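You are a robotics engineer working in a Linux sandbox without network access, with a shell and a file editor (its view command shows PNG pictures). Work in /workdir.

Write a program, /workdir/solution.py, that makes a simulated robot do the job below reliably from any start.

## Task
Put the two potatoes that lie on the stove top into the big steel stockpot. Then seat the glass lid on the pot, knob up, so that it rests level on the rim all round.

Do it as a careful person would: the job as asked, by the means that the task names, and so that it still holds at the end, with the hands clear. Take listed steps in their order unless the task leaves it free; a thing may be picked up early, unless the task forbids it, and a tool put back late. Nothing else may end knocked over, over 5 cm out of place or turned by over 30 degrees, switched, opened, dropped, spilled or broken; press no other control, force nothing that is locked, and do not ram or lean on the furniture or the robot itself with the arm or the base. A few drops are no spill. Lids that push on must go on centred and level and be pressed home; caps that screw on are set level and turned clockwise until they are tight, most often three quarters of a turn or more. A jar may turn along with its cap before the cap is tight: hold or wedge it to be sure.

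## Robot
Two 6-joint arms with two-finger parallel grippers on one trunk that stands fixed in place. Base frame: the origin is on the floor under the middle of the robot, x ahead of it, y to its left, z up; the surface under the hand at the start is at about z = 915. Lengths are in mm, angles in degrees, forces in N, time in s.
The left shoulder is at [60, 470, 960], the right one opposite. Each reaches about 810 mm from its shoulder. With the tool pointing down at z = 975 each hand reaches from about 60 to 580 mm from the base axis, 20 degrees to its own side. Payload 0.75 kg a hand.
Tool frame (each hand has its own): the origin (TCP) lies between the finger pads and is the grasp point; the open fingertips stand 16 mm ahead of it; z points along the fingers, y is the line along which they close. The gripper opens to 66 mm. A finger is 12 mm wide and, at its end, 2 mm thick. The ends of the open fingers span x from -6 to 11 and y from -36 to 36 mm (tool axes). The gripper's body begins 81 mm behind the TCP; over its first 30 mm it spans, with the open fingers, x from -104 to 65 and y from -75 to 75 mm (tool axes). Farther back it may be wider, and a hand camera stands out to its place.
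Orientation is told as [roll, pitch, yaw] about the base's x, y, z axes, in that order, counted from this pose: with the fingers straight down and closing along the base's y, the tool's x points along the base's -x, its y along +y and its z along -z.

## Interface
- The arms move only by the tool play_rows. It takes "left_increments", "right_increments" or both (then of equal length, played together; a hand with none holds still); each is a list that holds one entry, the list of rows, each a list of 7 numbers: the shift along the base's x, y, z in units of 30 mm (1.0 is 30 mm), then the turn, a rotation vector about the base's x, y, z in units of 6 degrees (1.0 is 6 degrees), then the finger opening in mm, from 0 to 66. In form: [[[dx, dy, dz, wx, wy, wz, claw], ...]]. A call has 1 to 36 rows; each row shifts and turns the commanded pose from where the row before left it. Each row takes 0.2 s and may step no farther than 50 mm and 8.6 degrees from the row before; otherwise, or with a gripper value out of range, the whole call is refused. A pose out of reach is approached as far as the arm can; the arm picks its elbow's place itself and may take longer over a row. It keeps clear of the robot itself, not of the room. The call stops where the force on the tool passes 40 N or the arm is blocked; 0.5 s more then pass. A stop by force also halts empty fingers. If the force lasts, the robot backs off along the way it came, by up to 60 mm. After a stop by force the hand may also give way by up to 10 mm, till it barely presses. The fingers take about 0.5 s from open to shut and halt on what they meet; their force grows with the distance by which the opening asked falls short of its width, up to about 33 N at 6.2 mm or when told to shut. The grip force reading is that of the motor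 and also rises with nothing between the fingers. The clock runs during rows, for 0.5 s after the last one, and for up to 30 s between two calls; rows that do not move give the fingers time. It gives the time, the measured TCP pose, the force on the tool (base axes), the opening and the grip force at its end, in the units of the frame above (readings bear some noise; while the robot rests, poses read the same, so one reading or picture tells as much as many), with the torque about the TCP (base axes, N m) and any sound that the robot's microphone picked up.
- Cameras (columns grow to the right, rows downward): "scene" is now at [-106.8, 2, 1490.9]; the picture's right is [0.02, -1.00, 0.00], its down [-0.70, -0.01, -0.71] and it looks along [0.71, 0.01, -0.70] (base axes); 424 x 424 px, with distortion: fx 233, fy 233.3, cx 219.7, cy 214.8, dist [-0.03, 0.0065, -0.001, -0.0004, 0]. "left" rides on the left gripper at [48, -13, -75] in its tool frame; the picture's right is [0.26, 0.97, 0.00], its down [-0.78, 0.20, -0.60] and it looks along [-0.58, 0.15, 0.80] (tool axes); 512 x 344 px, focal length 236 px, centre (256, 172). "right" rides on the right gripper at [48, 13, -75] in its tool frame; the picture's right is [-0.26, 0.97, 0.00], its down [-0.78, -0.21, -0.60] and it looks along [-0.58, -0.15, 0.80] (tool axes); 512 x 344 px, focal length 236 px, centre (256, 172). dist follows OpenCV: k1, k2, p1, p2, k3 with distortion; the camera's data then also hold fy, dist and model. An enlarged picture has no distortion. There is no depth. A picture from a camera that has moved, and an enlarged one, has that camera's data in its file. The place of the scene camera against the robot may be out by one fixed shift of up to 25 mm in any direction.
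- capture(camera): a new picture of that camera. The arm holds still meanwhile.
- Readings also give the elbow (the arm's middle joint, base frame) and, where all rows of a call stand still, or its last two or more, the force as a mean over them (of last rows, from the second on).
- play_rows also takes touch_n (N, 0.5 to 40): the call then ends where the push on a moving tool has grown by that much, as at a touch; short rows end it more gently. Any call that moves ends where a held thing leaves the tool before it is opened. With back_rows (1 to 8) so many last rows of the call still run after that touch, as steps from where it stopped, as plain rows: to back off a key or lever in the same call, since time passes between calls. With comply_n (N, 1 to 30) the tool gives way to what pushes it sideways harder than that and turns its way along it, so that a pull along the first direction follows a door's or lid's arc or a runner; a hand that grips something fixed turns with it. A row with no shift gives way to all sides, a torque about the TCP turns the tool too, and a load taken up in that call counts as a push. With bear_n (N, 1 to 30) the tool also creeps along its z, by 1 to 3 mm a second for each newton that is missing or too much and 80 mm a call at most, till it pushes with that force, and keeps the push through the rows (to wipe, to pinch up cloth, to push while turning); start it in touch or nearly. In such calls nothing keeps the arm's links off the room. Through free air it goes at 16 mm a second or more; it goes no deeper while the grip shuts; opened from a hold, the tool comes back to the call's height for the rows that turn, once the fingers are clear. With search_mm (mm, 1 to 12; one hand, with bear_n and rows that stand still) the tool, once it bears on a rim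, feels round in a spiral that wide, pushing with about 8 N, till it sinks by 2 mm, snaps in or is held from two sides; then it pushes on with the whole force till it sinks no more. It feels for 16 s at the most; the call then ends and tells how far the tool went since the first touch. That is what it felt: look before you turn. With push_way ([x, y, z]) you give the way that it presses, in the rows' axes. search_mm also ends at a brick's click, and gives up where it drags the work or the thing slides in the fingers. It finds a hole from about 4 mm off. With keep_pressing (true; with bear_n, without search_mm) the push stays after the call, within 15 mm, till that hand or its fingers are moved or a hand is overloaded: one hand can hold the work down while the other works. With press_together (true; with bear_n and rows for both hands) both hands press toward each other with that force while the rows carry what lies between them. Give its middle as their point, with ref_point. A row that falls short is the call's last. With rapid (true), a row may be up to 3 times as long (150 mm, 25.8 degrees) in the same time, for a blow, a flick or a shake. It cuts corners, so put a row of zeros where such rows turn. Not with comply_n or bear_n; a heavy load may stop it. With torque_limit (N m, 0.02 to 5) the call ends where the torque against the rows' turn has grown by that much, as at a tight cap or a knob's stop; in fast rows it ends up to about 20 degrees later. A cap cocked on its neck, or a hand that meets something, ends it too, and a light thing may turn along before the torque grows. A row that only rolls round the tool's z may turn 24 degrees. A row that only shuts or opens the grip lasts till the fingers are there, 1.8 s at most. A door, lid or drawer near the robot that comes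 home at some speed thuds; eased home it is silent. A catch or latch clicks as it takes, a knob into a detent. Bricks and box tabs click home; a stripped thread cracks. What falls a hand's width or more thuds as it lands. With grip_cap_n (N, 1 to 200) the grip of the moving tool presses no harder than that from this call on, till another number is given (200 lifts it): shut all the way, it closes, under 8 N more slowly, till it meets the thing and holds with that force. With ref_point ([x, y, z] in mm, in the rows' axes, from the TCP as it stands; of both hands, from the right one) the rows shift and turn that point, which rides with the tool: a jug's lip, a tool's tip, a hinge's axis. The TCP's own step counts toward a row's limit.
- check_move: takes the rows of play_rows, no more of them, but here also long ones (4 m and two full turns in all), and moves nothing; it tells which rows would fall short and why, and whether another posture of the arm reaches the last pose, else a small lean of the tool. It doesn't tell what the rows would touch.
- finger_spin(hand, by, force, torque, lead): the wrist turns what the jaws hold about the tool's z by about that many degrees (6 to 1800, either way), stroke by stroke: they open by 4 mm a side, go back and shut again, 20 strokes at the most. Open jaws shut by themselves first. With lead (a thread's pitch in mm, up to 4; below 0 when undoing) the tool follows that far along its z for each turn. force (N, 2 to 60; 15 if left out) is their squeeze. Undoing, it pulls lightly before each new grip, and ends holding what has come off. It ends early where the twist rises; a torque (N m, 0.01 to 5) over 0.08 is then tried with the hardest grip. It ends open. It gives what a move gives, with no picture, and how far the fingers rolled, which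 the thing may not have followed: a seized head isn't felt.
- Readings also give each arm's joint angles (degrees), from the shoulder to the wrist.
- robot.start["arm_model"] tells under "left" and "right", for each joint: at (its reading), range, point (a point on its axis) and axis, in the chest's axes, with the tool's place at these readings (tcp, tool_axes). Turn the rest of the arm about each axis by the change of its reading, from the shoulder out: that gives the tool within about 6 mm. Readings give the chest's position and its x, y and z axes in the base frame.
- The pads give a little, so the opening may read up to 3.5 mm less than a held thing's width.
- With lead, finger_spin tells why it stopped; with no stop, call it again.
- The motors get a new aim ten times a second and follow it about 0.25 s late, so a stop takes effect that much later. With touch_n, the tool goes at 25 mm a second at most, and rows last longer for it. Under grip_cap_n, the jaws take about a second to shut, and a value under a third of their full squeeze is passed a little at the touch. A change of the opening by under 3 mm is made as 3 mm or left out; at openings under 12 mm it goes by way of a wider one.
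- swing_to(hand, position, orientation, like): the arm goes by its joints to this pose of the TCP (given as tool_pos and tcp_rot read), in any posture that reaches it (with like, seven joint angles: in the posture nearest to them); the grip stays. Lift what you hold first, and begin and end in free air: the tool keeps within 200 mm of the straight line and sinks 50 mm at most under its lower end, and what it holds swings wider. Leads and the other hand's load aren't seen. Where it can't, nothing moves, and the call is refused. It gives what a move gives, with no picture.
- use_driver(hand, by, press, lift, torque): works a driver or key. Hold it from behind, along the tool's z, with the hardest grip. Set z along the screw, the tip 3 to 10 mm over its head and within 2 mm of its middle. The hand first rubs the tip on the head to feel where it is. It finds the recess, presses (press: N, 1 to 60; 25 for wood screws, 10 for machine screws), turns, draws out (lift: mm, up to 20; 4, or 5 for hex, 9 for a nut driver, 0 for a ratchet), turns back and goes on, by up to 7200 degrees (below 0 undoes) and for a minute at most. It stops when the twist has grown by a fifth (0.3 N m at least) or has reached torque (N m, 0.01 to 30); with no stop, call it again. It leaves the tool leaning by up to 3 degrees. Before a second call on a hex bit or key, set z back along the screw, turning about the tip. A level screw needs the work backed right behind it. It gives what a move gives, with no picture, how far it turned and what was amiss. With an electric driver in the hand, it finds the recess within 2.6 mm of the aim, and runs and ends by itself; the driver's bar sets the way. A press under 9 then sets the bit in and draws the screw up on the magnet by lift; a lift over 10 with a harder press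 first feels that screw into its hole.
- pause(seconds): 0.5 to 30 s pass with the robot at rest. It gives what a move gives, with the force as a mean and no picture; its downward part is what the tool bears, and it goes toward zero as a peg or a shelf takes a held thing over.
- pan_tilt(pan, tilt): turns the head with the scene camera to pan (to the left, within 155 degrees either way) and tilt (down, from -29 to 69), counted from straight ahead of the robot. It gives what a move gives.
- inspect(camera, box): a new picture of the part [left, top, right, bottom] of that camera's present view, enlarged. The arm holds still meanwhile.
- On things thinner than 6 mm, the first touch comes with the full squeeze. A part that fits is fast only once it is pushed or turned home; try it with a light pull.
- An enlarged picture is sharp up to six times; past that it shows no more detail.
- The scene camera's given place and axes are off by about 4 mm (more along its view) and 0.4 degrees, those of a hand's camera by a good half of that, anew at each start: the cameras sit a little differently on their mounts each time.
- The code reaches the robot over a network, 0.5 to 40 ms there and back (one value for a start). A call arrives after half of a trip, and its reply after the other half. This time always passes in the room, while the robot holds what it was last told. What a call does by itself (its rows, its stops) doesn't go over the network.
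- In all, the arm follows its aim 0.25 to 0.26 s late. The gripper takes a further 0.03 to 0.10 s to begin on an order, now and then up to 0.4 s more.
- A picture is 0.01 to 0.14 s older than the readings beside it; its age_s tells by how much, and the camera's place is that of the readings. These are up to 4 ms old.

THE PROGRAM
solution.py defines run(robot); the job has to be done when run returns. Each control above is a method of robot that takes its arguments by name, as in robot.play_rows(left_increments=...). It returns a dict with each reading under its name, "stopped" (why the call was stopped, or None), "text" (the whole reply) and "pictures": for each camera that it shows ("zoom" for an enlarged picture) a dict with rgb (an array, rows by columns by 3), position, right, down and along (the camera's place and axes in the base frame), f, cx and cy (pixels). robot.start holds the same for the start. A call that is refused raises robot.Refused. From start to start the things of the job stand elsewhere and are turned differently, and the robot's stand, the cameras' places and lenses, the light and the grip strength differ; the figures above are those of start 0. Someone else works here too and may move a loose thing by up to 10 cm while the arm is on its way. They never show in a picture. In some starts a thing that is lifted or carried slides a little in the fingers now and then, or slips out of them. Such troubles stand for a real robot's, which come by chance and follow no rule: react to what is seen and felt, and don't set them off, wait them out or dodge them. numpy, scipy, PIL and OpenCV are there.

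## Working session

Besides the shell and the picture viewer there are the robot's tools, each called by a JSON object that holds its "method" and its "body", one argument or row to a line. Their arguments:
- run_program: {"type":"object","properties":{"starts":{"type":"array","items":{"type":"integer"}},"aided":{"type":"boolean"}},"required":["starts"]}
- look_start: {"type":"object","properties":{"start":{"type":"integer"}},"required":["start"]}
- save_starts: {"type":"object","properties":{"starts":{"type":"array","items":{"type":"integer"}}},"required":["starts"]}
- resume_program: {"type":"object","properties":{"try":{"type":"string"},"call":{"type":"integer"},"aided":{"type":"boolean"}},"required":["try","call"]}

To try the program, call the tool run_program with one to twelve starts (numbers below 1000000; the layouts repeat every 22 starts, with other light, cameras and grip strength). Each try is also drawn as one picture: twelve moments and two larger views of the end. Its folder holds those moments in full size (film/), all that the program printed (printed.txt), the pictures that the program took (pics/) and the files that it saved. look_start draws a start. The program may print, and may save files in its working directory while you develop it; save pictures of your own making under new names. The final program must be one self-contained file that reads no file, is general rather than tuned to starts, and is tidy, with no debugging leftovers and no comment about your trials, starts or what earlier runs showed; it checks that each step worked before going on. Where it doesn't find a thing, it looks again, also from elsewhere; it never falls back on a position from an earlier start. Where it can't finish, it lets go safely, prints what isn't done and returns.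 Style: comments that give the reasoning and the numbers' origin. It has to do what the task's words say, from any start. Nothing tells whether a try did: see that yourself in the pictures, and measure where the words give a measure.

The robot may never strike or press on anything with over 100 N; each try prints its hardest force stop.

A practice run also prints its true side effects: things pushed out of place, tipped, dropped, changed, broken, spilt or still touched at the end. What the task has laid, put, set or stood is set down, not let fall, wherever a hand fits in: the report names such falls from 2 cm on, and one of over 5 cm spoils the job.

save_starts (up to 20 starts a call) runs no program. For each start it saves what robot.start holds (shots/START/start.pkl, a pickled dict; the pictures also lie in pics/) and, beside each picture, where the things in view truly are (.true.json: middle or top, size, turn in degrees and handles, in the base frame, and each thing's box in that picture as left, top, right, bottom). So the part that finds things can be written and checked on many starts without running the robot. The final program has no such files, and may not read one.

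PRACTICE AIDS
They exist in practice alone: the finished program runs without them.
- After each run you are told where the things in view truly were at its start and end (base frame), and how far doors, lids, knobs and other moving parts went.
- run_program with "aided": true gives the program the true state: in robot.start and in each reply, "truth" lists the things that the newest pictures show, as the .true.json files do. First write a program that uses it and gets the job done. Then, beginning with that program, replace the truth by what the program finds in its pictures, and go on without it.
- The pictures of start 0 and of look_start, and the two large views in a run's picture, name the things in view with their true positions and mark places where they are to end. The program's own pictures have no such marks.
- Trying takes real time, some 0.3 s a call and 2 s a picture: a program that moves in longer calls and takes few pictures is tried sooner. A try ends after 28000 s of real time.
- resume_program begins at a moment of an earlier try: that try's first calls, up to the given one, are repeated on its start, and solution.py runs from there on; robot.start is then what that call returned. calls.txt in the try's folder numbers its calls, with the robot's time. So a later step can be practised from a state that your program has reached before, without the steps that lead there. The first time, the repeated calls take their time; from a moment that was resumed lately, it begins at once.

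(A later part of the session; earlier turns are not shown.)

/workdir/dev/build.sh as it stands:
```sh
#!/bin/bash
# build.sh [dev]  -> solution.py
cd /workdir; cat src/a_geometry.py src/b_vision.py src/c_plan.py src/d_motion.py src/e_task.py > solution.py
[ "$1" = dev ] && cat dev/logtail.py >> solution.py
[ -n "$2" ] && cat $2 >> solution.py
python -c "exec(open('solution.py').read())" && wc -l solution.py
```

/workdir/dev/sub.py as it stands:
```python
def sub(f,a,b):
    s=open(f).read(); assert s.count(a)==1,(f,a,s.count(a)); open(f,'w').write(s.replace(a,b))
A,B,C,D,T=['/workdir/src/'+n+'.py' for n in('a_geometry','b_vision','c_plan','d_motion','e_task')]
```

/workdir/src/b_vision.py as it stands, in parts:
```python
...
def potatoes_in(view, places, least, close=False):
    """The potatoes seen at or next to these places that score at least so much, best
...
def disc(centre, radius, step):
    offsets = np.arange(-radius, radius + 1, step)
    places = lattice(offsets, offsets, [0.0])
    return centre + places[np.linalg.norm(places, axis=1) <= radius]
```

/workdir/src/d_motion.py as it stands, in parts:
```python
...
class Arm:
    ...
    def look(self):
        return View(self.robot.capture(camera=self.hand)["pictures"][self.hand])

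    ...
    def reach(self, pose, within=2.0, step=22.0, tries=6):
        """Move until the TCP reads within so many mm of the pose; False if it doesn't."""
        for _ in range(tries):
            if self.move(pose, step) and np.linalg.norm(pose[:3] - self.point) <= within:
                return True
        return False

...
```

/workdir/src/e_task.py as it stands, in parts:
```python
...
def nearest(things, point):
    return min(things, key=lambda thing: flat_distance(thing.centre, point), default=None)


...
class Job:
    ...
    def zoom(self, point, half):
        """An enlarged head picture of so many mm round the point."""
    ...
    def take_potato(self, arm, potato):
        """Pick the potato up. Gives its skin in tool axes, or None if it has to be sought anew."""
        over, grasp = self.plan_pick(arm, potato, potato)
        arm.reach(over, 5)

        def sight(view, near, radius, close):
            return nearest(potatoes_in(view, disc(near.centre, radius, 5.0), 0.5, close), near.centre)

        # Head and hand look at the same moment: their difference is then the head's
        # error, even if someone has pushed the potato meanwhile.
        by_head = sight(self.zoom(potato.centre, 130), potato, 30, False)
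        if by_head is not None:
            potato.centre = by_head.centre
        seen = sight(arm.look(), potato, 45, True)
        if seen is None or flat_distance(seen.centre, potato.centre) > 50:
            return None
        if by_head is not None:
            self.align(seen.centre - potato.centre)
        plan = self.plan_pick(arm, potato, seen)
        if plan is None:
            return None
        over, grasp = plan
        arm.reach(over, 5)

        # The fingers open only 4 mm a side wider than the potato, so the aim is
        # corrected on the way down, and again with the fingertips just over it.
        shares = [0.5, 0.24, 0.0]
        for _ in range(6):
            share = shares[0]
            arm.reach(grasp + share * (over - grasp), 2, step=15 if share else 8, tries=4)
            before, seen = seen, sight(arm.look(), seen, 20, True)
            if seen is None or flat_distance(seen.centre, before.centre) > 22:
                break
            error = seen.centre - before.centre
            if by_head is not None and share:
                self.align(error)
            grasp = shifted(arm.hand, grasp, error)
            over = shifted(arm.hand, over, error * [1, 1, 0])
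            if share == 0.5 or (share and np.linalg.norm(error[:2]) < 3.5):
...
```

{"method": "run_program", "body": {
  "starts": [12,13,14,15,16,17,18,19,20,21],
  "aided": true
}}

```text
start 12: the program ran to its end; ended at 159 s after 145 calls; force stops 0; side effects: none; picture: runs/014_start12/film.png
truly, at the start (base frame, mm): potato middle [489.0, -255.0, 936.0], turned -79.0 degrees; stockpot middle [530.0, -30.0, 978.0], turned 90.0 degrees; potato middle [344.0, -206.0, 939.0], turned -67.0 degrees; stockpot lid middle [443.0, 263.0, 940.0], turned 82.0 degrees; oven mitt middle [480.0, -465.0, 943.0]; vent fan button middle [537.0, -315.0, 1432.0], slid to -0.0 (shut 0.0, open 3.0); utensil unit top drawer middle [500.0, 579.0, 805.0], slid to 0.0 (shut 0.0, open 400.0); cooktop light button middle [537.0, -253.0, 1432.0], slid to -0.0 (shut 0.0, open 3.0); microwave stop button middle [537.0, -315.0, 1497.0], slid to -0.0 (shut 0.0, open 3.0)
truly, at the end (base frame, mm): stockpot middle [530.0, -30.0, 978.0], turned 90.0 degrees; stockpot lid middle [528.0, -29.0, 1065.0], turned 60.0 degrees; oven mitt middle [480.0, -465.0, 943.0]; vent fan button middle [537.0, -315.0, 1432.0], slid to -0.0 (shut 0.0, open 3.0); cooktop light button middle [537.0, -253.0, 1432.0], slid to -0.0 (shut 0.0, open 3.0); microwave stop button middle [537.0, -315.0, 1497.0], slid to -0.0 (shut 0.0, open 3.0)
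truly, parts that move: vent fan button slides from 0 (shut) to 3 (open) mm: -0 at the start, -0 to -0 on the way, -0 at the end; utensil unit top drawer slides from 0 (shut) to 400 (open) mm: 0 at the start, 0 to 0 on the way, 0 at the end; cooktop light button slides from 0 (shut) to 3 (open) mm: -0 at the start, -0 to -0 on the way, -0 at the end; microwave stop button slides from 0 (shut) to 3 (open) mm: -0 at the start, -0 to -0 on the way, -0 at the end; microwave start button slides from 0 (shut) to 3 (open) mm: -0 at the start, -0 to -0 on the way, -0 at the end; oven door turns from 0 (shut) to 88 (open) degrees: -0 at the start, -0 to -0 on the way, -0 at the end; oven knob turns from 0 (shut) to 300 (open) degrees: 0 at the start, 0 to 0 on the way, 0 at the end; back left burner knob turns from 0 (shut) to 270 (open) degrees: 0 at the start, 0 to 0 on the way, 0 at the end

start 13: the program ran to its end; ended at 175 s after 173 calls; force stops 0; side effects: none; picture: runs/014_start13/film.png
truly, at the start (base frame, mm): potato middle [600.0, -278.0, 936.0], turned -2.0 degrees; stockpot middle [543.0, -80.0, 978.0], turned 90.0 degrees; potato middle [544.0, -363.0, 939.0], turned -3.0 degrees; stockpot lid middle [591.0, 220.0, 940.0], turned -162.0 degrees; oven mitt middle [530.0, -515.0, 943.0]; vent fan button middle [587.0, -365.0, 1432.0], slid to -0.0 (shut 0.0, open 3.0); cooktop light button middle [587.0, -303.0, 1432.0], slid to -0.0 (shut 0.0, open 3.0); utensil unit top drawer middle [550.0, 529.0, 805.0], slid to 0.0 (shut 0.0, open 400.0)
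truly, at the end (base frame, mm): stockpot middle [548.0, -77.0, 978.0], turned 90.0 degrees; stockpot lid middle [548.0, -76.0, 1065.0], turned 169.0 degrees; oven mitt middle [530.0, -515.0, 943.0]; vent fan button middle [587.0, -365.0, 1432.0], slid to -0.0 (shut 0.0, open 3.0); cooktop light button middle [587.0, -303.0, 1432.0], slid to -0.0 (shut 0.0, open 3.0)
truly, parts that move: vent fan button slides from 0 (shut) to 3 (open) mm: -0 at the start, -0 to -0 on the way, -0 at the end; cooktop light button slides from 0 (shut) to 3 (open) mm: -0 at the start, -0 to -0 on the way, -0 at the end; utensil unit top drawer slides from 0 (shut) to 400 (open) mm: 0 at the start, 0 to 0 on the way, 0 at the end; front right burner knob turns from 0 (shut) to 270 (open) degrees: 0 at the start, 0 to 0 on the way, 0 at the end; back right burner knob turns from 0 (shut) to 270 (open) degrees: 0 at the start, 0 to 0 on the way, 0 at the end; microwave stop button slides from 0 (shut) to 3 (open) mm: -0 at the start, -0 to -0 on the way, -0 at the end; microwave start button slides from 0 (shut) to 3 (open) mm: -0 at the start, -0 to -0 on the way, -0 at the end; oven knob turns from 0 (shut) to 300 (open) degrees: 0 at the start, 0 to 0 on the way, 0 at the end

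start 14: the program ran to its end; ended at 166 s after 155 calls; force stops 0; side effects: none; picture: runs/014_start14/film.png
truly, at the start (base frame, mm): potato middle [638.0, -278.0, 936.0], turned -2.0 degrees; stockpot middle [540.0, -87.0, 978.0], turned 171.0 degrees; potato middle [462.0, -287.0, 939.0], turned 108.0 degrees; stockpot lid middle [595.0, 202.0, 940.0], turned -173.0 degrees; oven mitt middle [530.0, -515.0, 943.0]; vent fan button middle [587.0, -365.0, 1432.0], slid to -0.0 (shut 0.0, open 3.0); cooktop light button middle [587.0, -303.0, 1432.0], slid to -0.0 (shut 0.0, open 3.0); utensil unit top drawer middle [550.0, 529.0, 805.0], slid to 0.0 (shut 0.0, open 400.0)
truly, at the end (base frame, mm): stockpot middle [540.0, -87.0, 978.0], turned 171.0 degrees; stockpot lid middle [542.0, -85.0, 1065.0], turned 155.0 degrees; oven mitt middle [530.0, -515.0, 943.0]; vent fan button middle [587.0, -365.0, 1432.0], slid to -0.0 (shut 0.0, open 3.0); cooktop light button middle [587.0, -303.0, 1432.0], slid to -0.0 (shut 0.0, open 3.0)
truly, parts that move: vent fan button slides from 0 (shut) to 3 (open) mm: -0 at the start, -0 to -0 on the way, -0 at the end; cooktop light button slides from 0 (shut) to 3 (open) mm: -0 at the start, -0 to -0 on the way, -0 at the end; utensil unit top drawer slides from 0 (shut) to 400 (open) mm: 0 at the start, 0 to 0 on the way, 0 at the end; microwave start button slides from 0 (shut) to 3 (open) mm: -0 at the start, -0 to -0 on the way, -0 at the end; microwave stop button slides from 0 (shut) to 3 (open) mm: -0 at the start, -0 to -0 on the way, -0 at the end; front right burner knob turns from 0 (shut) to 270 (open) degrees: 0 at the start, 0 to 0 on the way, 0 at the end; back right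 burner knob turns from 0 (shut) to 270 (open) degrees: 0 at the start, 0 to 0 on the way, 0 at the end; oven knob turns from 0 (shut) to 300 (open) degrees: 0 at the start, 0 to 0 on the way, 0 at the end

start 15: the program ran to its end; ended at 161 s after 155 calls; force stops 0; side effects: none; picture: runs/014_start15/film.png
truly, at the start (base frame, mm): potato middle [619.0, -228.0, 936.0], turned -2.0 degrees; stockpot middle [447.0, -29.0, 978.0], turned 159.0 degrees; potato middle [423.0, -272.0, 939.0], turned 59.0 degrees; stockpot lid middle [525.0, 279.0, 940.0], turned 93.0 degrees; oven mitt middle [480.0, -465.0, 943.0]; vent fan button middle [537.0, -315.0, 1432.0], slid to -0.0 (shut 0.0, open 3.0); utensil unit top drawer middle [500.0, 579.0, 805.0], slid to 0.0 (shut 0.0, open 400.0); cooktop light button middle [537.0, -253.0, 1432.0], slid to -0.0 (shut 0.0, open 3.0); microwave stop button middle [537.0, -315.0, 1497.0], slid to -0.0 (shut 0.0, open 3.0)
truly, at the end (base frame, mm): stockpot middle [447.0, -29.0, 978.0], turned 159.0 degrees; stockpot lid middle [445.0, -29.0, 1065.0], turned 62.0 degrees; oven mitt middle [480.0, -465.0, 943.0]; vent fan button middle [537.0, -315.0, 1432.0], slid to -0.0 (shut 0.0, open 3.0); cooktop light button middle [537.0, -253.0, 1432.0], slid to -0.0 (shut 0.0, open 3.0); microwave stop button middle [537.0, -315.0, 1497.0], slid to -0.0 (shut 0.0, open 3.0)
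truly, parts that move: vent fan button slides from 0 (shut) to 3 (open) mm: -0 at the start, -0 to -0 on the way, -0 at the end; utensil unit top drawer slides from 0 (shut) to 400 (open) mm: 0 at the start, 0 to 0 on the way, 0 at the end; cooktop light button slides from 0 (shut) to 3 (open) mm: -0 at the start, -0 to -0 on the way, -0 at the end; microwave stop button slides from 0 (shut) to 3 (open) mm: -0 at the start, -0 to -0 on the way, -0 at the end; microwave start button slides from 0 (shut) to 3 (open) mm: -0 at the start, -0 to -0 on the way, -0 at the end; front right burner knob turns from 0 (shut) to 270 (open) degrees: 0 at the start, 0 to 0 on the way, 0 at the end; back right burner knob turns from 0 (shut) to 270 (open) degrees: 0 at the start, 0 to 0 on the way, 0 at the end; oven knob turns from 0 (shut) to 300 (open) degrees: 0 at the start, 0 to 0 on the way, 0 at the end

start 16: the program ran to its end; ended at 165 s after 152 calls; force stops 0; side effects: none; picture: runs/014_start16/film.png
truly, at the start (base frame, mm): potato middle [593.0, -261.0, 936.0], turned 65.0 degrees; stockpot middle [541.0, -30.0, 978.0], turned 90.0 degrees; potato middle [382.0, -158.0, 939.0], turned -179.0 degrees; stockpot lid middle [521.0, 210.0, 940.0], turned 0.0 degrees; oven mitt middle [530.0, -465.0, 943.0]; vent fan button middle [587.0, -315.0, 1432.0], slid to -0.0 (shut 0.0, open 3.0); utensil unit top drawer middle [550.0, 579.0, 805.0], slid to 0.0 (shut 0.0, open 400.0)
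truly, at the end (base frame, mm): stockpot middle [542.0, -30.0, 978.0], turned 90.0 degrees; stockpot lid middle [541.0, -28.0, 1065.0], turned -18.0 degrees; oven mitt middle [530.0, -465.0, 943.0]; vent fan button middle [587.0, -315.0, 1432.0], slid to -0.0 (shut 0.0, open 3.0)
truly, parts that move: vent fan button slides from 0 (shut) to 3 (open) mm: -0 at the start, -0 to -0 on the way, -0 at the end; utensil unit top drawer slides from 0 (shut) to 400 (open) mm: 0 at the start, 0 to 0 on the way, 0 at the end; cooktop light button slides from 0 (shut) to 3 (open) mm: -0 at the start, -0 to -0 on the way, -0 at the end; oven door turns from 0 (shut) to 88 (open) degrees: -0 at the start, -0 to -0 on the way, -0 at the end; oven knob turns from 0 (shut) to 300 (open) degrees: 0 at the start, 0 to 0 on the way, 0 at the end; back right burner knob turns from 0 (shut) to 270 (open) degrees: 0 at the start, 0 to 0 on the way, 0 at the end; back left burner knob turns from 0 (shut) to 270 (open) degrees: 0 at the start, 0 to 0 on the way, 0 at the end; front right burner knob turns from 0 (shut) to 270 (open) degrees: 0 at the start, 0 to 0 on the way, 0 at the end

start 17: the program ran to its end; ended at 146 s after 136 calls; force stops 0; side effects: none; picture: runs/014_start17/film.png
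truly, at the start (base frame, mm): potato middle [427.0, -257.0, 936.0], turned -118.0 degrees; stockpot middle [391.0, -10.0, 978.0], turned 176.0 degrees; potato middle [311.0, -265.0, 939.0], turned -102.0 degrees; stockpot lid middle [454.0, 243.0, 940.0], turned 3.0 degrees; oven mitt middle [480.0, -465.0, 943.0]; vent fan button middle [537.0, -315.0, 1432.0], slid to -0.0 (shut 0.0, open 3.0); utensil unit top drawer middle [500.0, 579.0, 805.0], slid to 0.0 (shut 0.0, open 400.0); cooktop light button middle [537.0, -253.0, 1432.0], slid to -0.0 (shut 0.0, open 3.0)
truly, at the end (base frame, mm): stockpot middle [391.0, -10.0, 978.0], turned 176.0 degrees; stockpot lid middle [390.0, -10.0, 1065.0], turned -15.0 degrees; oven mitt middle [480.0, -465.0, 943.0]; vent fan button middle [537.0, -315.0, 1432.0], slid to -0.0 (shut 0.0, open 3.0); cooktop light button middle [537.0, -253.0, 1432.0], slid to -0.0 (shut 0.0, open 3.0)
truly, parts that move: vent fan button slides from 0 (shut) to 3 (open) mm: -0 at the start, -0 to -0 on the way, -0 at the end; utensil unit top drawer slides from 0 (shut) to 400 (open) mm: 0 at the start, 0 to 0 on the way, 0 at the end; cooktop light button slides from 0 (shut) to 3 (open) mm: -0 at the start, -0 to -0 on the way, -0 at the end; oven door turns from 0 (shut) to 88 (open) degrees: -0 at the start, -0 to -0 on the way, -0 at the end; oven knob turns from 0 (shut) to 300 (open) degrees: 0 at the start, 0 to 0 on the way, 0 at the end; back right burner knob turns from 0 (shut) to 270 (open) degrees: 0 at the start, 0 to 0 on the way, 0 at the end; back left burner knob turns from 0 (shut) to 270 (open) degrees: 0 at the start, 0 to 0 on the way, 0 at the end; front right burner knob turns from 0 (shut) to 270 (open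) degrees: 0 at the start, 0 to 0 on the way, 0 at the end

start 18: the program ran to its end; ended at 171 s after 158 calls; force stops 0; side effects: none; picture: runs/014_start18/film.png
truly, at the start (base frame, mm): potato middle [581.0, -278.0, 936.0], turned -2.0 degrees; stockpot middle [438.0, -46.0, 978.0], turned 7.0 degrees; potato middle [399.0, -325.0, 939.0], turned -94.0 degrees; stockpot lid middle [479.0, 223.0, 940.0], turned -78.0 degrees; cooktop light button middle [537.0, -303.0, 1432.0], slid to -0.0 (shut 0.0, open 3.0); vent fan button middle [537.0, -365.0, 1432.0], slid to -0.0 (shut 0.0, open 3.0); microwave start button middle [537.0, -303.0, 1497.0], slid to -0.0 (shut 0.0, open 3.0); microwave stop button middle [537.0, -365.0, 1497.0], slid to -0.0 (shut 0.0, open 3.0); utensil unit top drawer middle [500.0, 529.0, 805.0], slid to 0.0 (shut 0.0, open 400.0)
truly, at the end (base frame, mm): stockpot middle [438.0, -46.0, 978.0], turned 7.0 degrees; stockpot lid middle [440.0, -44.0, 1065.0], turned -106.0 degrees; oven mitt middle [480.0, -515.0, 943.0]; vent fan button middle [537.0, -365.0, 1432.0], slid to -0.0 (shut 0.0, open 3.0); cooktop light button middle [537.0, -303.0, 1432.0], slid to -0.0 (shut 0.0, open 3.0); microwave stop button middle [537.0, -365.0, 1497.0], slid to -0.0 (shut 0.0, open 3.0); microwave start button middle [537.0, -303.0, 1497.0], slid to -0.0 (shut 0.0, open 3.0); utensil unit top drawer middle [500.0, 529.0, 805.0], slid to 0.0 (shut 0.0, open 400.0)
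truly, parts that move: cooktop light button slides from 0 (shut) to 3 (open) mm: -0 at the start, -0 to -0 on the way, -0 at the end; vent fan button slides from 0 (shut) to 3 (open) mm: -0 at the start, -0 to -0 on the way, -0 at the end; microwave start button slides from 0 (shut) to 3 (open) mm: -0 at the start, -0 to -0 on the way, -0 at the end; microwave stop button slides from 0 (shut) to 3 (open) mm: -0 at the start, -0 to -0 on the way, -0 at the end; utensil unit top drawer slides from 0 (shut) to 400 (open) mm: 0 at the start, 0 to 0 on the way, 0 at the end; front right burner knob turns from 0 (shut) to 270 (open) degrees: 0 at the start, 0 to 0 on the way, 0 at the end; back right burner knob turns from 0 (shut) to 270 (open) degrees: 0 at the start, 0 to 0 on the way, 0 at the end; oven knob turns from 0 (shut) to 300 (open) degrees: 0 at the start, 0 to 0 on the way, 0 at the end

start 19: the program ran to its end; ended at 173 s after 164 calls; force stops 0; side effects: none; picture: runs/014_start19/film.png
truly, at the start (base frame, mm): potato middle [498.0, -355.0, 936.0], turned 1.0 degrees; stockpot middle [450.0, -63.0, 978.0], turned 90.0 degrees; potato middle [340.0, -328.0, 939.0], turned -61.0 degrees; stockpot lid middle [430.0, 177.0, 940.0], turned 0.0 degrees; cooktop light button middle [537.0, -353.0, 1432.0], slid to -0.0 (shut 0.0, open 3.0); vent fan button middle [537.0, -415.0, 1432.0], slid to -0.0 (shut 0.0, open 3.0); microwave start button middle [537.0, -353.0, 1497.0], slid to -0.0 (shut 0.0, open 3.0); utensil unit top drawer middle [500.0, 479.0, 805.0], slid to 0.0 (shut 0.0, open 400.0); microwave stop button middle [537.0, -415.0, 1497.0], slid to -0.0 (shut 0.0, open 3.0); sandwich bags box middle [680.0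, 640.0, 985.0], turned -70.0 degrees
truly, at the end (base frame, mm): stockpot middle [449.0, -63.0, 978.0], turned 91.0 degrees; stockpot lid middle [448.0, -63.0, 1065.0], turned -17.0 degrees; oven mitt middle [480.0, -565.0, 943.0]; vent fan button middle [537.0, -415.0, 1432.0], slid to -0.0 (shut 0.0, open 3.0); cooktop light button middle [537.0, -353.0, 1432.0], slid to -0.0 (shut 0.0, open 3.0); microwave stop button middle [537.0, -415.0, 1497.0], slid to -0.0 (shut 0.0, open 3.0); microwave start button middle [537.0, -353.0, 1497.0], slid to -0.0 (shut 0.0, open 3.0); utensil unit top drawer middle [500.0, 479.0, 805.0], slid to 0.0 (shut 0.0, open 400.0)
truly, parts that move: cooktop light button slides from 0 (shut) to 3 (open) mm: -0 at the start, -0 to -0 on the way, -0 at the end; vent fan button slides from 0 (shut) to 3 (open) mm: -0 at the start, -0 to -0 on the way, -0 at the end; microwave start button slides from 0 (shut) to 3 (open) mm: -0 at the start, -0 to -0 on the way, -0 at the end; utensil unit top drawer slides from 0 (shut) to 400 (open) mm: 0 at the start, 0 to 0 on the way, 0 at the end; microwave stop button slides from 0 (shut) to 3 (open) mm: -0 at the start, -0 to -0 on the way, -0 at the end; oven door turns from 0 (shut) to 88 (open) degrees: -0 at the start, -0 to -0 on the way, -0 at the end; oven knob turns from 0 (shut) to 300 (open) degrees: 0 at the start, 0 to 0 on the way, 0 at the end; back left burner knob turns from 0 (shut) to 270 (open) degrees: 0 at the start, 0 to 0 on the way, 0 at the end

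start 20: the program ran to its end; ended at 129 s after 115 calls; force stops 0; side effects: none; picture: runs/014_start20/film.png
truly, at the start (base frame, mm): potato middle [547.0, -339.0, 936.0], turned 149.0 degrees; stockpot middle [367.0, -80.0, 978.0], turned 90.0 degrees; potato middle [345.0, -346.0, 939.0], turned 3.0 degrees; stockpot lid middle [393.0, 219.0, 940.0], turned 164.0 degrees; oven mitt middle [480.0, -515.0, 943.0]; utensil unit top drawer middle [500.0, 529.0, 805.0], slid to 0.0 (shut 0.0, open 400.0)
truly, at the end (base frame, mm): stockpot middle [367.0, -78.0, 978.0], turned 90.0 degrees; stockpot lid middle [368.0, -77.0, 1065.0], turned 141.0 degrees; oven mitt middle [480.0, -515.0, 943.0]; utensil unit top drawer middle [500.0, 529.0, 805.0], slid to 0.0 (shut 0.0, open 400.0)
truly, parts that move: utensil unit top drawer slides from 0 (shut) to 400 (open) mm: 0 at the start, 0 to 0 on the way, 0 at the end; oven knob turns from 0 (shut) to 300 (open) degrees: 0 at the start, 0 to 0 on the way, 0 at the end; back right burner knob turns from 0 (shut) to 270 (open) degrees: 0 at the start, 0 to 0 on the way, 0 at the end; oven door turns from 0 (shut) to 88 (open) degrees: -0 at the start, -0 to -0 on the way, -0 at the end; front right burner knob turns from 0 (shut) to 270 (open) degrees: 0 at the start, 0 to 0 on the way, 0 at the end; front left burner knob turns from 0 (shut) to 270 (open) degrees: 0 at the start, 0 to 0 on the way, 0 at the end; back left burner knob turns from 0 (shut) to 270 (open) degrees: 0 at the start, 0 to 0 on the way, 0 at the end

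start 21: the program ran to its end; ended at 130 s after 108 calls; force stops 0; side effects: none; picture: runs/014_start21/film.png
truly, at the start (base frame, mm): potato middle [573.0, -104.0, 936.0], turned 85.0 degrees; stockpot middle [416.0, -30.0, 978.0], turned 90.0 degrees; potato middle [464.0, -266.0, 939.0], turned 132.0 degrees; stockpot lid middle [397.0, 242.0, 940.0], turned -178.0 degrees; oven mitt middle [530.0, -465.0, 943.0]; vent fan button middle [587.0, -315.0, 1432.0], slid to -0.0 (shut 0.0, open 3.0); utensil unit top drawer middle [550.0, 579.0, 805.0], slid to 0.0 (shut 0.0, open 400.0)
truly, at the end (base frame, mm): stockpot middle [416.0, -30.0, 978.0], turned 90.0 degrees; stockpot lid middle [417.0, -29.0, 1065.0], turned 162.0 degrees; oven mitt middle [530.0, -465.0, 943.0]; vent fan button middle [587.0, -315.0, 1432.0], slid to -0.0 (shut 0.0, open 3.0)
truly, parts that move: vent fan button slides from 0 (shut) to 3 (open) mm: -0 at the start, -0 to -0 on the way, -0 at the end; utensil unit top drawer slides from 0 (shut) to 400 (open) mm: 0 at the start, 0 to 0 on the way, 0 at the end; cooktop light button slides from 0 (shut) to 3 (open) mm: -0 at the start, -0 to -0 on the way, -0 at the end; front right burner knob turns from 0 (shut) to 270 (open) degrees: 0 at the start, 0 to 0 on the way, 0 at the end; back right burner knob turns from 0 (shut) to 270 (open) degrees: 0 at the start, 0 to 0 on the way, 0 at the end; oven knob turns from 0 (shut) to 300 (open) degrees: 0 at the start, 0 to 0 on the way, 0 at the end; oven door turns from 0 (shut) to 88 (open) degrees: -0 at the start, -0 to -0 on the way, -0 at the end; microwave door turns from 0 (shut) to 88 (open) degrees: 0 at the start, 0 to 0 on the way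, 0 at the end
```

```bash
cd /workdir
cat > dev/sum.py <<'E'
import sys,re,os,numpy as np
for d in sys.argv[1:]:
    if not os.path.exists(d+'/trace.txt'): print(d,'no trace'); continue
    t=open(d+'/trace.txt').read(); L=t.split('\n')
    c=lambda s:t.count(s)
    ev=[f'{n}x{c(s)}' for n,s in(('obst','> obstacle'),('nopot','take_potato = None'),('nolid','take_lid = False'),('SLIP','SLIPPED in take_potato'),('SLIP2','SLIPPED in lay_in'),('SLIPL','SLIPPED in set_lid'),('sound','[SOUND]'),('stop','[stopped]'),('potlost','pot_stands = False'),('handon','> hand_on'),('putback','> put_back'),('letgo','> let_go')) if c(s)]
    T=[l for l in L if 'TRUTH' in l]; s=''
    if T:
        P=[l for l in T if l.count('P[')==2 and 'POT' in l][-1]
        v=[np.array(eval(x)) for x in re.findall(r'\[[^\]]*\]',P)]
        s='P rel %s %s'%(v[0]-np.r_[v[2][:2],0],v[1]-np.r_[v[2][:2],0])
    print(d[5:],'takes',c('> take_potato'),c('> take_lid'),'sets',len([l for l in L[t[:t.find('> set_lid')].count('\n'):] if ' lower ' in l]),' '.join(ev),s,open(d+'/printed.txt').read().strip()[:200])
E
python dev/sum.py runs/014*
```

```text
014_start12 takes 2 2 sets 2  P rel [  1  68 946] [ 62   4 940] 
014_start13 takes 2 2 sets 3  P rel [  6  58 944] [ 56   9 940] 
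014_start14 takes 2 2 sets 2  P rel [  7  59 944] [ 59 -23 941] 
014_start15 takes 2 1 sets 4  P rel [ 50   3 944] [  1  51 941] 
014_start16 takes 2 2 sets 3  P rel [ 66  10 944] [ 18  56 941] 
014_start17 takes 2 2 sets 2 nolidx1 P rel [ 58  12 945] [ -7  55 941] 
014_start18 takes 2 2 sets 3 nolidx1 P rel [ 58  -3 944] [ -1  54 941] 
014_start19 takes 2 2 sets 4  P rel [ 56   0 944] [  3  57 941] 
014_start20 takes 2 1 sets 2  P rel [ 59  -9 944] [ -7  51 941] 
014_start21 takes 2 1 sets 1  P rel [ 62  -6 945] [ -7  39 940] 
```

```bash
cd /workdir && for s in 17 18; do grep -B14 -A3 "take_lid = False" runs/014_start$s/trace.txt | cut -c1-150| sed 's/P\[[0-9, -]*\] //g'; echo; done; cut -c1-150 runs/014_start21/trace.txt | grep -v plan_pick | awk '/> find_potatoes/{n++} n==2{print} /> lay_in_pot/{if(n==2)exit}'
```

```text
  79   86.1  fit_level = ([456.2 242.6 915. ], 0.89)
  79   86.1  fit_lid = [456.2 242.6 915. ]
  79   86.1 find_lid = [456.2 242.6 915. ]
  79   86.1 > find_pot ()
  81   86.1  fit_pot = (Pot([ 393.6   -8.2 1040.2] 176), 0.81)
  81   86.1  fit_level = ([ 393.9   -8.1 1040. ], 0.68)
  81   86.1 plan_lid = None
  81   86.1 plan_lid = (0.72, 36.00)
  81   86.1 > take_lid (, left, [456.2 242.6 915. ], 36.00)
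  82   89.9  reach l [ 411.9  268.  1110.    36.     0.    -0. ] -> True off [-0.5 -0.  -2.3] op 66.0
  84   92.6  reach l [ 411.9  268.  1028.4   36.     0.    -0. ] -> True off [-0.2  0.1 -0.1] op 66.0
  85   92.6      TRUTH POT[391, -10, 978] LID[371, 245, 940]
  85   92.6  fit_level = ([466.7 242.1 915. ], 0.11)
  86   93.4  reach l [ 411.9  268.  1028.4   36.     0.    -0. ] -> True off [ 0.1  0.6 -1.3] op 66.0
  86   93.4 take_lid = False
  87   94.9 reach l [ 412.   268.6 1130.    36.    -0.    -0. ] -> True off [ 0.8  2.  -0.6] op 66.0
  88   98.2 reach l [ 250.  430. 1170.    0.    0.    0.] -> True off [ 2.4 -0.5 -3.3] op 66.0
  88   98.2 > find_lid ()

  89   98.8  fit_level = ([479.2 218.6 915. ], 0.96)
  89   98.8  fit_lid = [479.2 218.8 915. ]
  89   98.8 find_lid = [479.2 218.8 915. ]
  89   98.8 > find_pot ()
  91   98.8  fit_pot = (Pot([ 439.2  -48.6 1040.1] 8), 0.79)
  91   98.8  fit_level = ([ 439.3  -48.6 1040. ], 0.65)
  91   98.8 plan_lid = None
  91   98.8 plan_lid = (2.97, 48.00)
  91   98.8 > take_lid (, left, [479.2 218.8 915. ], 48.00)
  92  103.7  reach l [ 423.8  252.  1110.    48.     0.     0. ] -> True off [-1.5  2.4 -4.4] op 66.1
  96  107.9  reach l [ 423.8  252.  1016.2   48.     0.     0. ] -> False off [2.2 0.4 3. ] op 66.1
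  97  107.9      TRUTH POT[438, -46, 978] LID[578, 217, 940]
  97  107.9  fit_level = ([484.5 212.8 915. ], 0.05)
  98  108.7  reach l [ 423.8  252.  1016.2   48.     0.     0. ] -> True off [-0.3 -1.   0.7] op 66.1
  98  108.7 take_lid = False
  99  110.5 reach l [ 423.5  251.  1130.    48.4   -0.     0.4] -> True off [-2.8 -0.6  0.1] op 66.1
 100  114.6 reach l [ 250.  430. 1170.    0.    0.    0.] -> True off [ 2.  -1.  -1.5] op 66.1
 100  114.6 > find_lid ()

  40   44.2 > find_potatoes ()
  41   44.2  potatoes_in = (Potato([584.   37.5 939. ] 88 0.58), Potato([576. -97. 939.] 90 0.54))
  42   47.9  reach r [ 469.8 -120.8 1125.    24.     0.     0. ] -> True off [-2.  -3.6 -3. ] op 66.1
  43   47.9      TRUTH P[478, -36, 945] P[573, -104, 936] POT[416, -30, 978] LID[397, 242, 940]
  44   50.8  reach r [ 250. -400. 1170.    0.    0.    0.] -> True off [ 0.5 -0.8  0.3] op 66.1
  44   50.8  potatoes_in = (Potato([574.  -94.5 939. ] -106 0.79))
  44   50.8 > take_potato (, right, Potato([574.  -94.5 939. ] -106 0.79))
  45   55.1  reach r [ 568.  -267.6 1110.    18.9   43.    45.5] -> True off [-0.6  1.3 -1.4] op 66.1
  46   55.1  potatoes_in = (Potato([585.  -98.5 939. ] 63 0.50))
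  47   55.1  potatoes_in = (Potato([ 576.2 -103.1  940.1] 81 0.87))
  47   55.1  align (, [-8.8 -4.6  1.1])= None
  48   56.6  reach r [ 564.5 -270.5 1110.    19.5   40.8   57.4] -> True off [-1.1 -1.7  2.8] op 66.1
  49   58.7  reach r [ 570.2 -188.2 1028.1   24.1   37.9   50.5] -> True off [-1.   0.3  1.1] op 66.1
  50   58.7  potatoes_in = (Potato([572.3 -99.7 935.4] 82 0.87))
  50   58.7  align (, [-3.9  3.5 -4.7])= None
  51   60.2  reach r [ 569.3 -142.   982.    26.7   36.2   46.5] -> True off [-0.3 -0.6 -1.4] op 66.1
  52   60.2  potatoes_in = (Potato([570.4 -97.7 933.5] 78 0.85))
  52   60.2  align (, [-1.9  2.  -1.9])= None
  56   64.5  reach r [ 570.2 -100.5  939.7   29.    34.7   43. ] -> True off [ 0.2 -0.5  0.7] op 66.1
  57   64.5  potatoes_in = (Potato([568.6 -96.1 934. ] 78 0.85))
  58   65.9  grip True 54.7
  59   69.6  reach r [ 556.8 -263.4 1110.    20.2   40.4   56.4] -> True off [ 1.3 -2.1 -4.5] op 54.7
  59   69.6 take_potato = ..
  59   69.6 > lay_in_pot (, right, ..)
```

```bash
cd /workdir && python - <<'E'
exec(open('dev/sub.py').read())
sub(T,'''        def sight(view, near, radius, close):
            return nearest(potatoes_in(view, disc(near.centre, radius, 5.0), 0.5, close), near.centre)
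''','''        def sight(view, near, radius, least=0.5, close=True):
            return nearest(potatoes_in(view, disc(near.centre, radius, 5.0), least, close), near.centre)
''')
sub(T,'''        # error, even if someone has pushed the potato meanwhile.
        by_head = sight(self.zoom(potato.centre, 130), potato, 30, False)''','''        # error, even if someone has pushed the potato meanwhile. For that, the head must
        # see all of it.
        by_head = sight(self.zoom(potato.centre, 130), potato, 30, least=0.8, close=False)''')
sub(T,"sight(arm.look(), potato, 45, True)","sight(arm.look(), potato, 45)")
sub(T,"sight(arm.look(), seen, 20, True)","sight(arm.look(), seen, 20)")
E
dev/build.sh dev
```

```text
1375 solution.py
```

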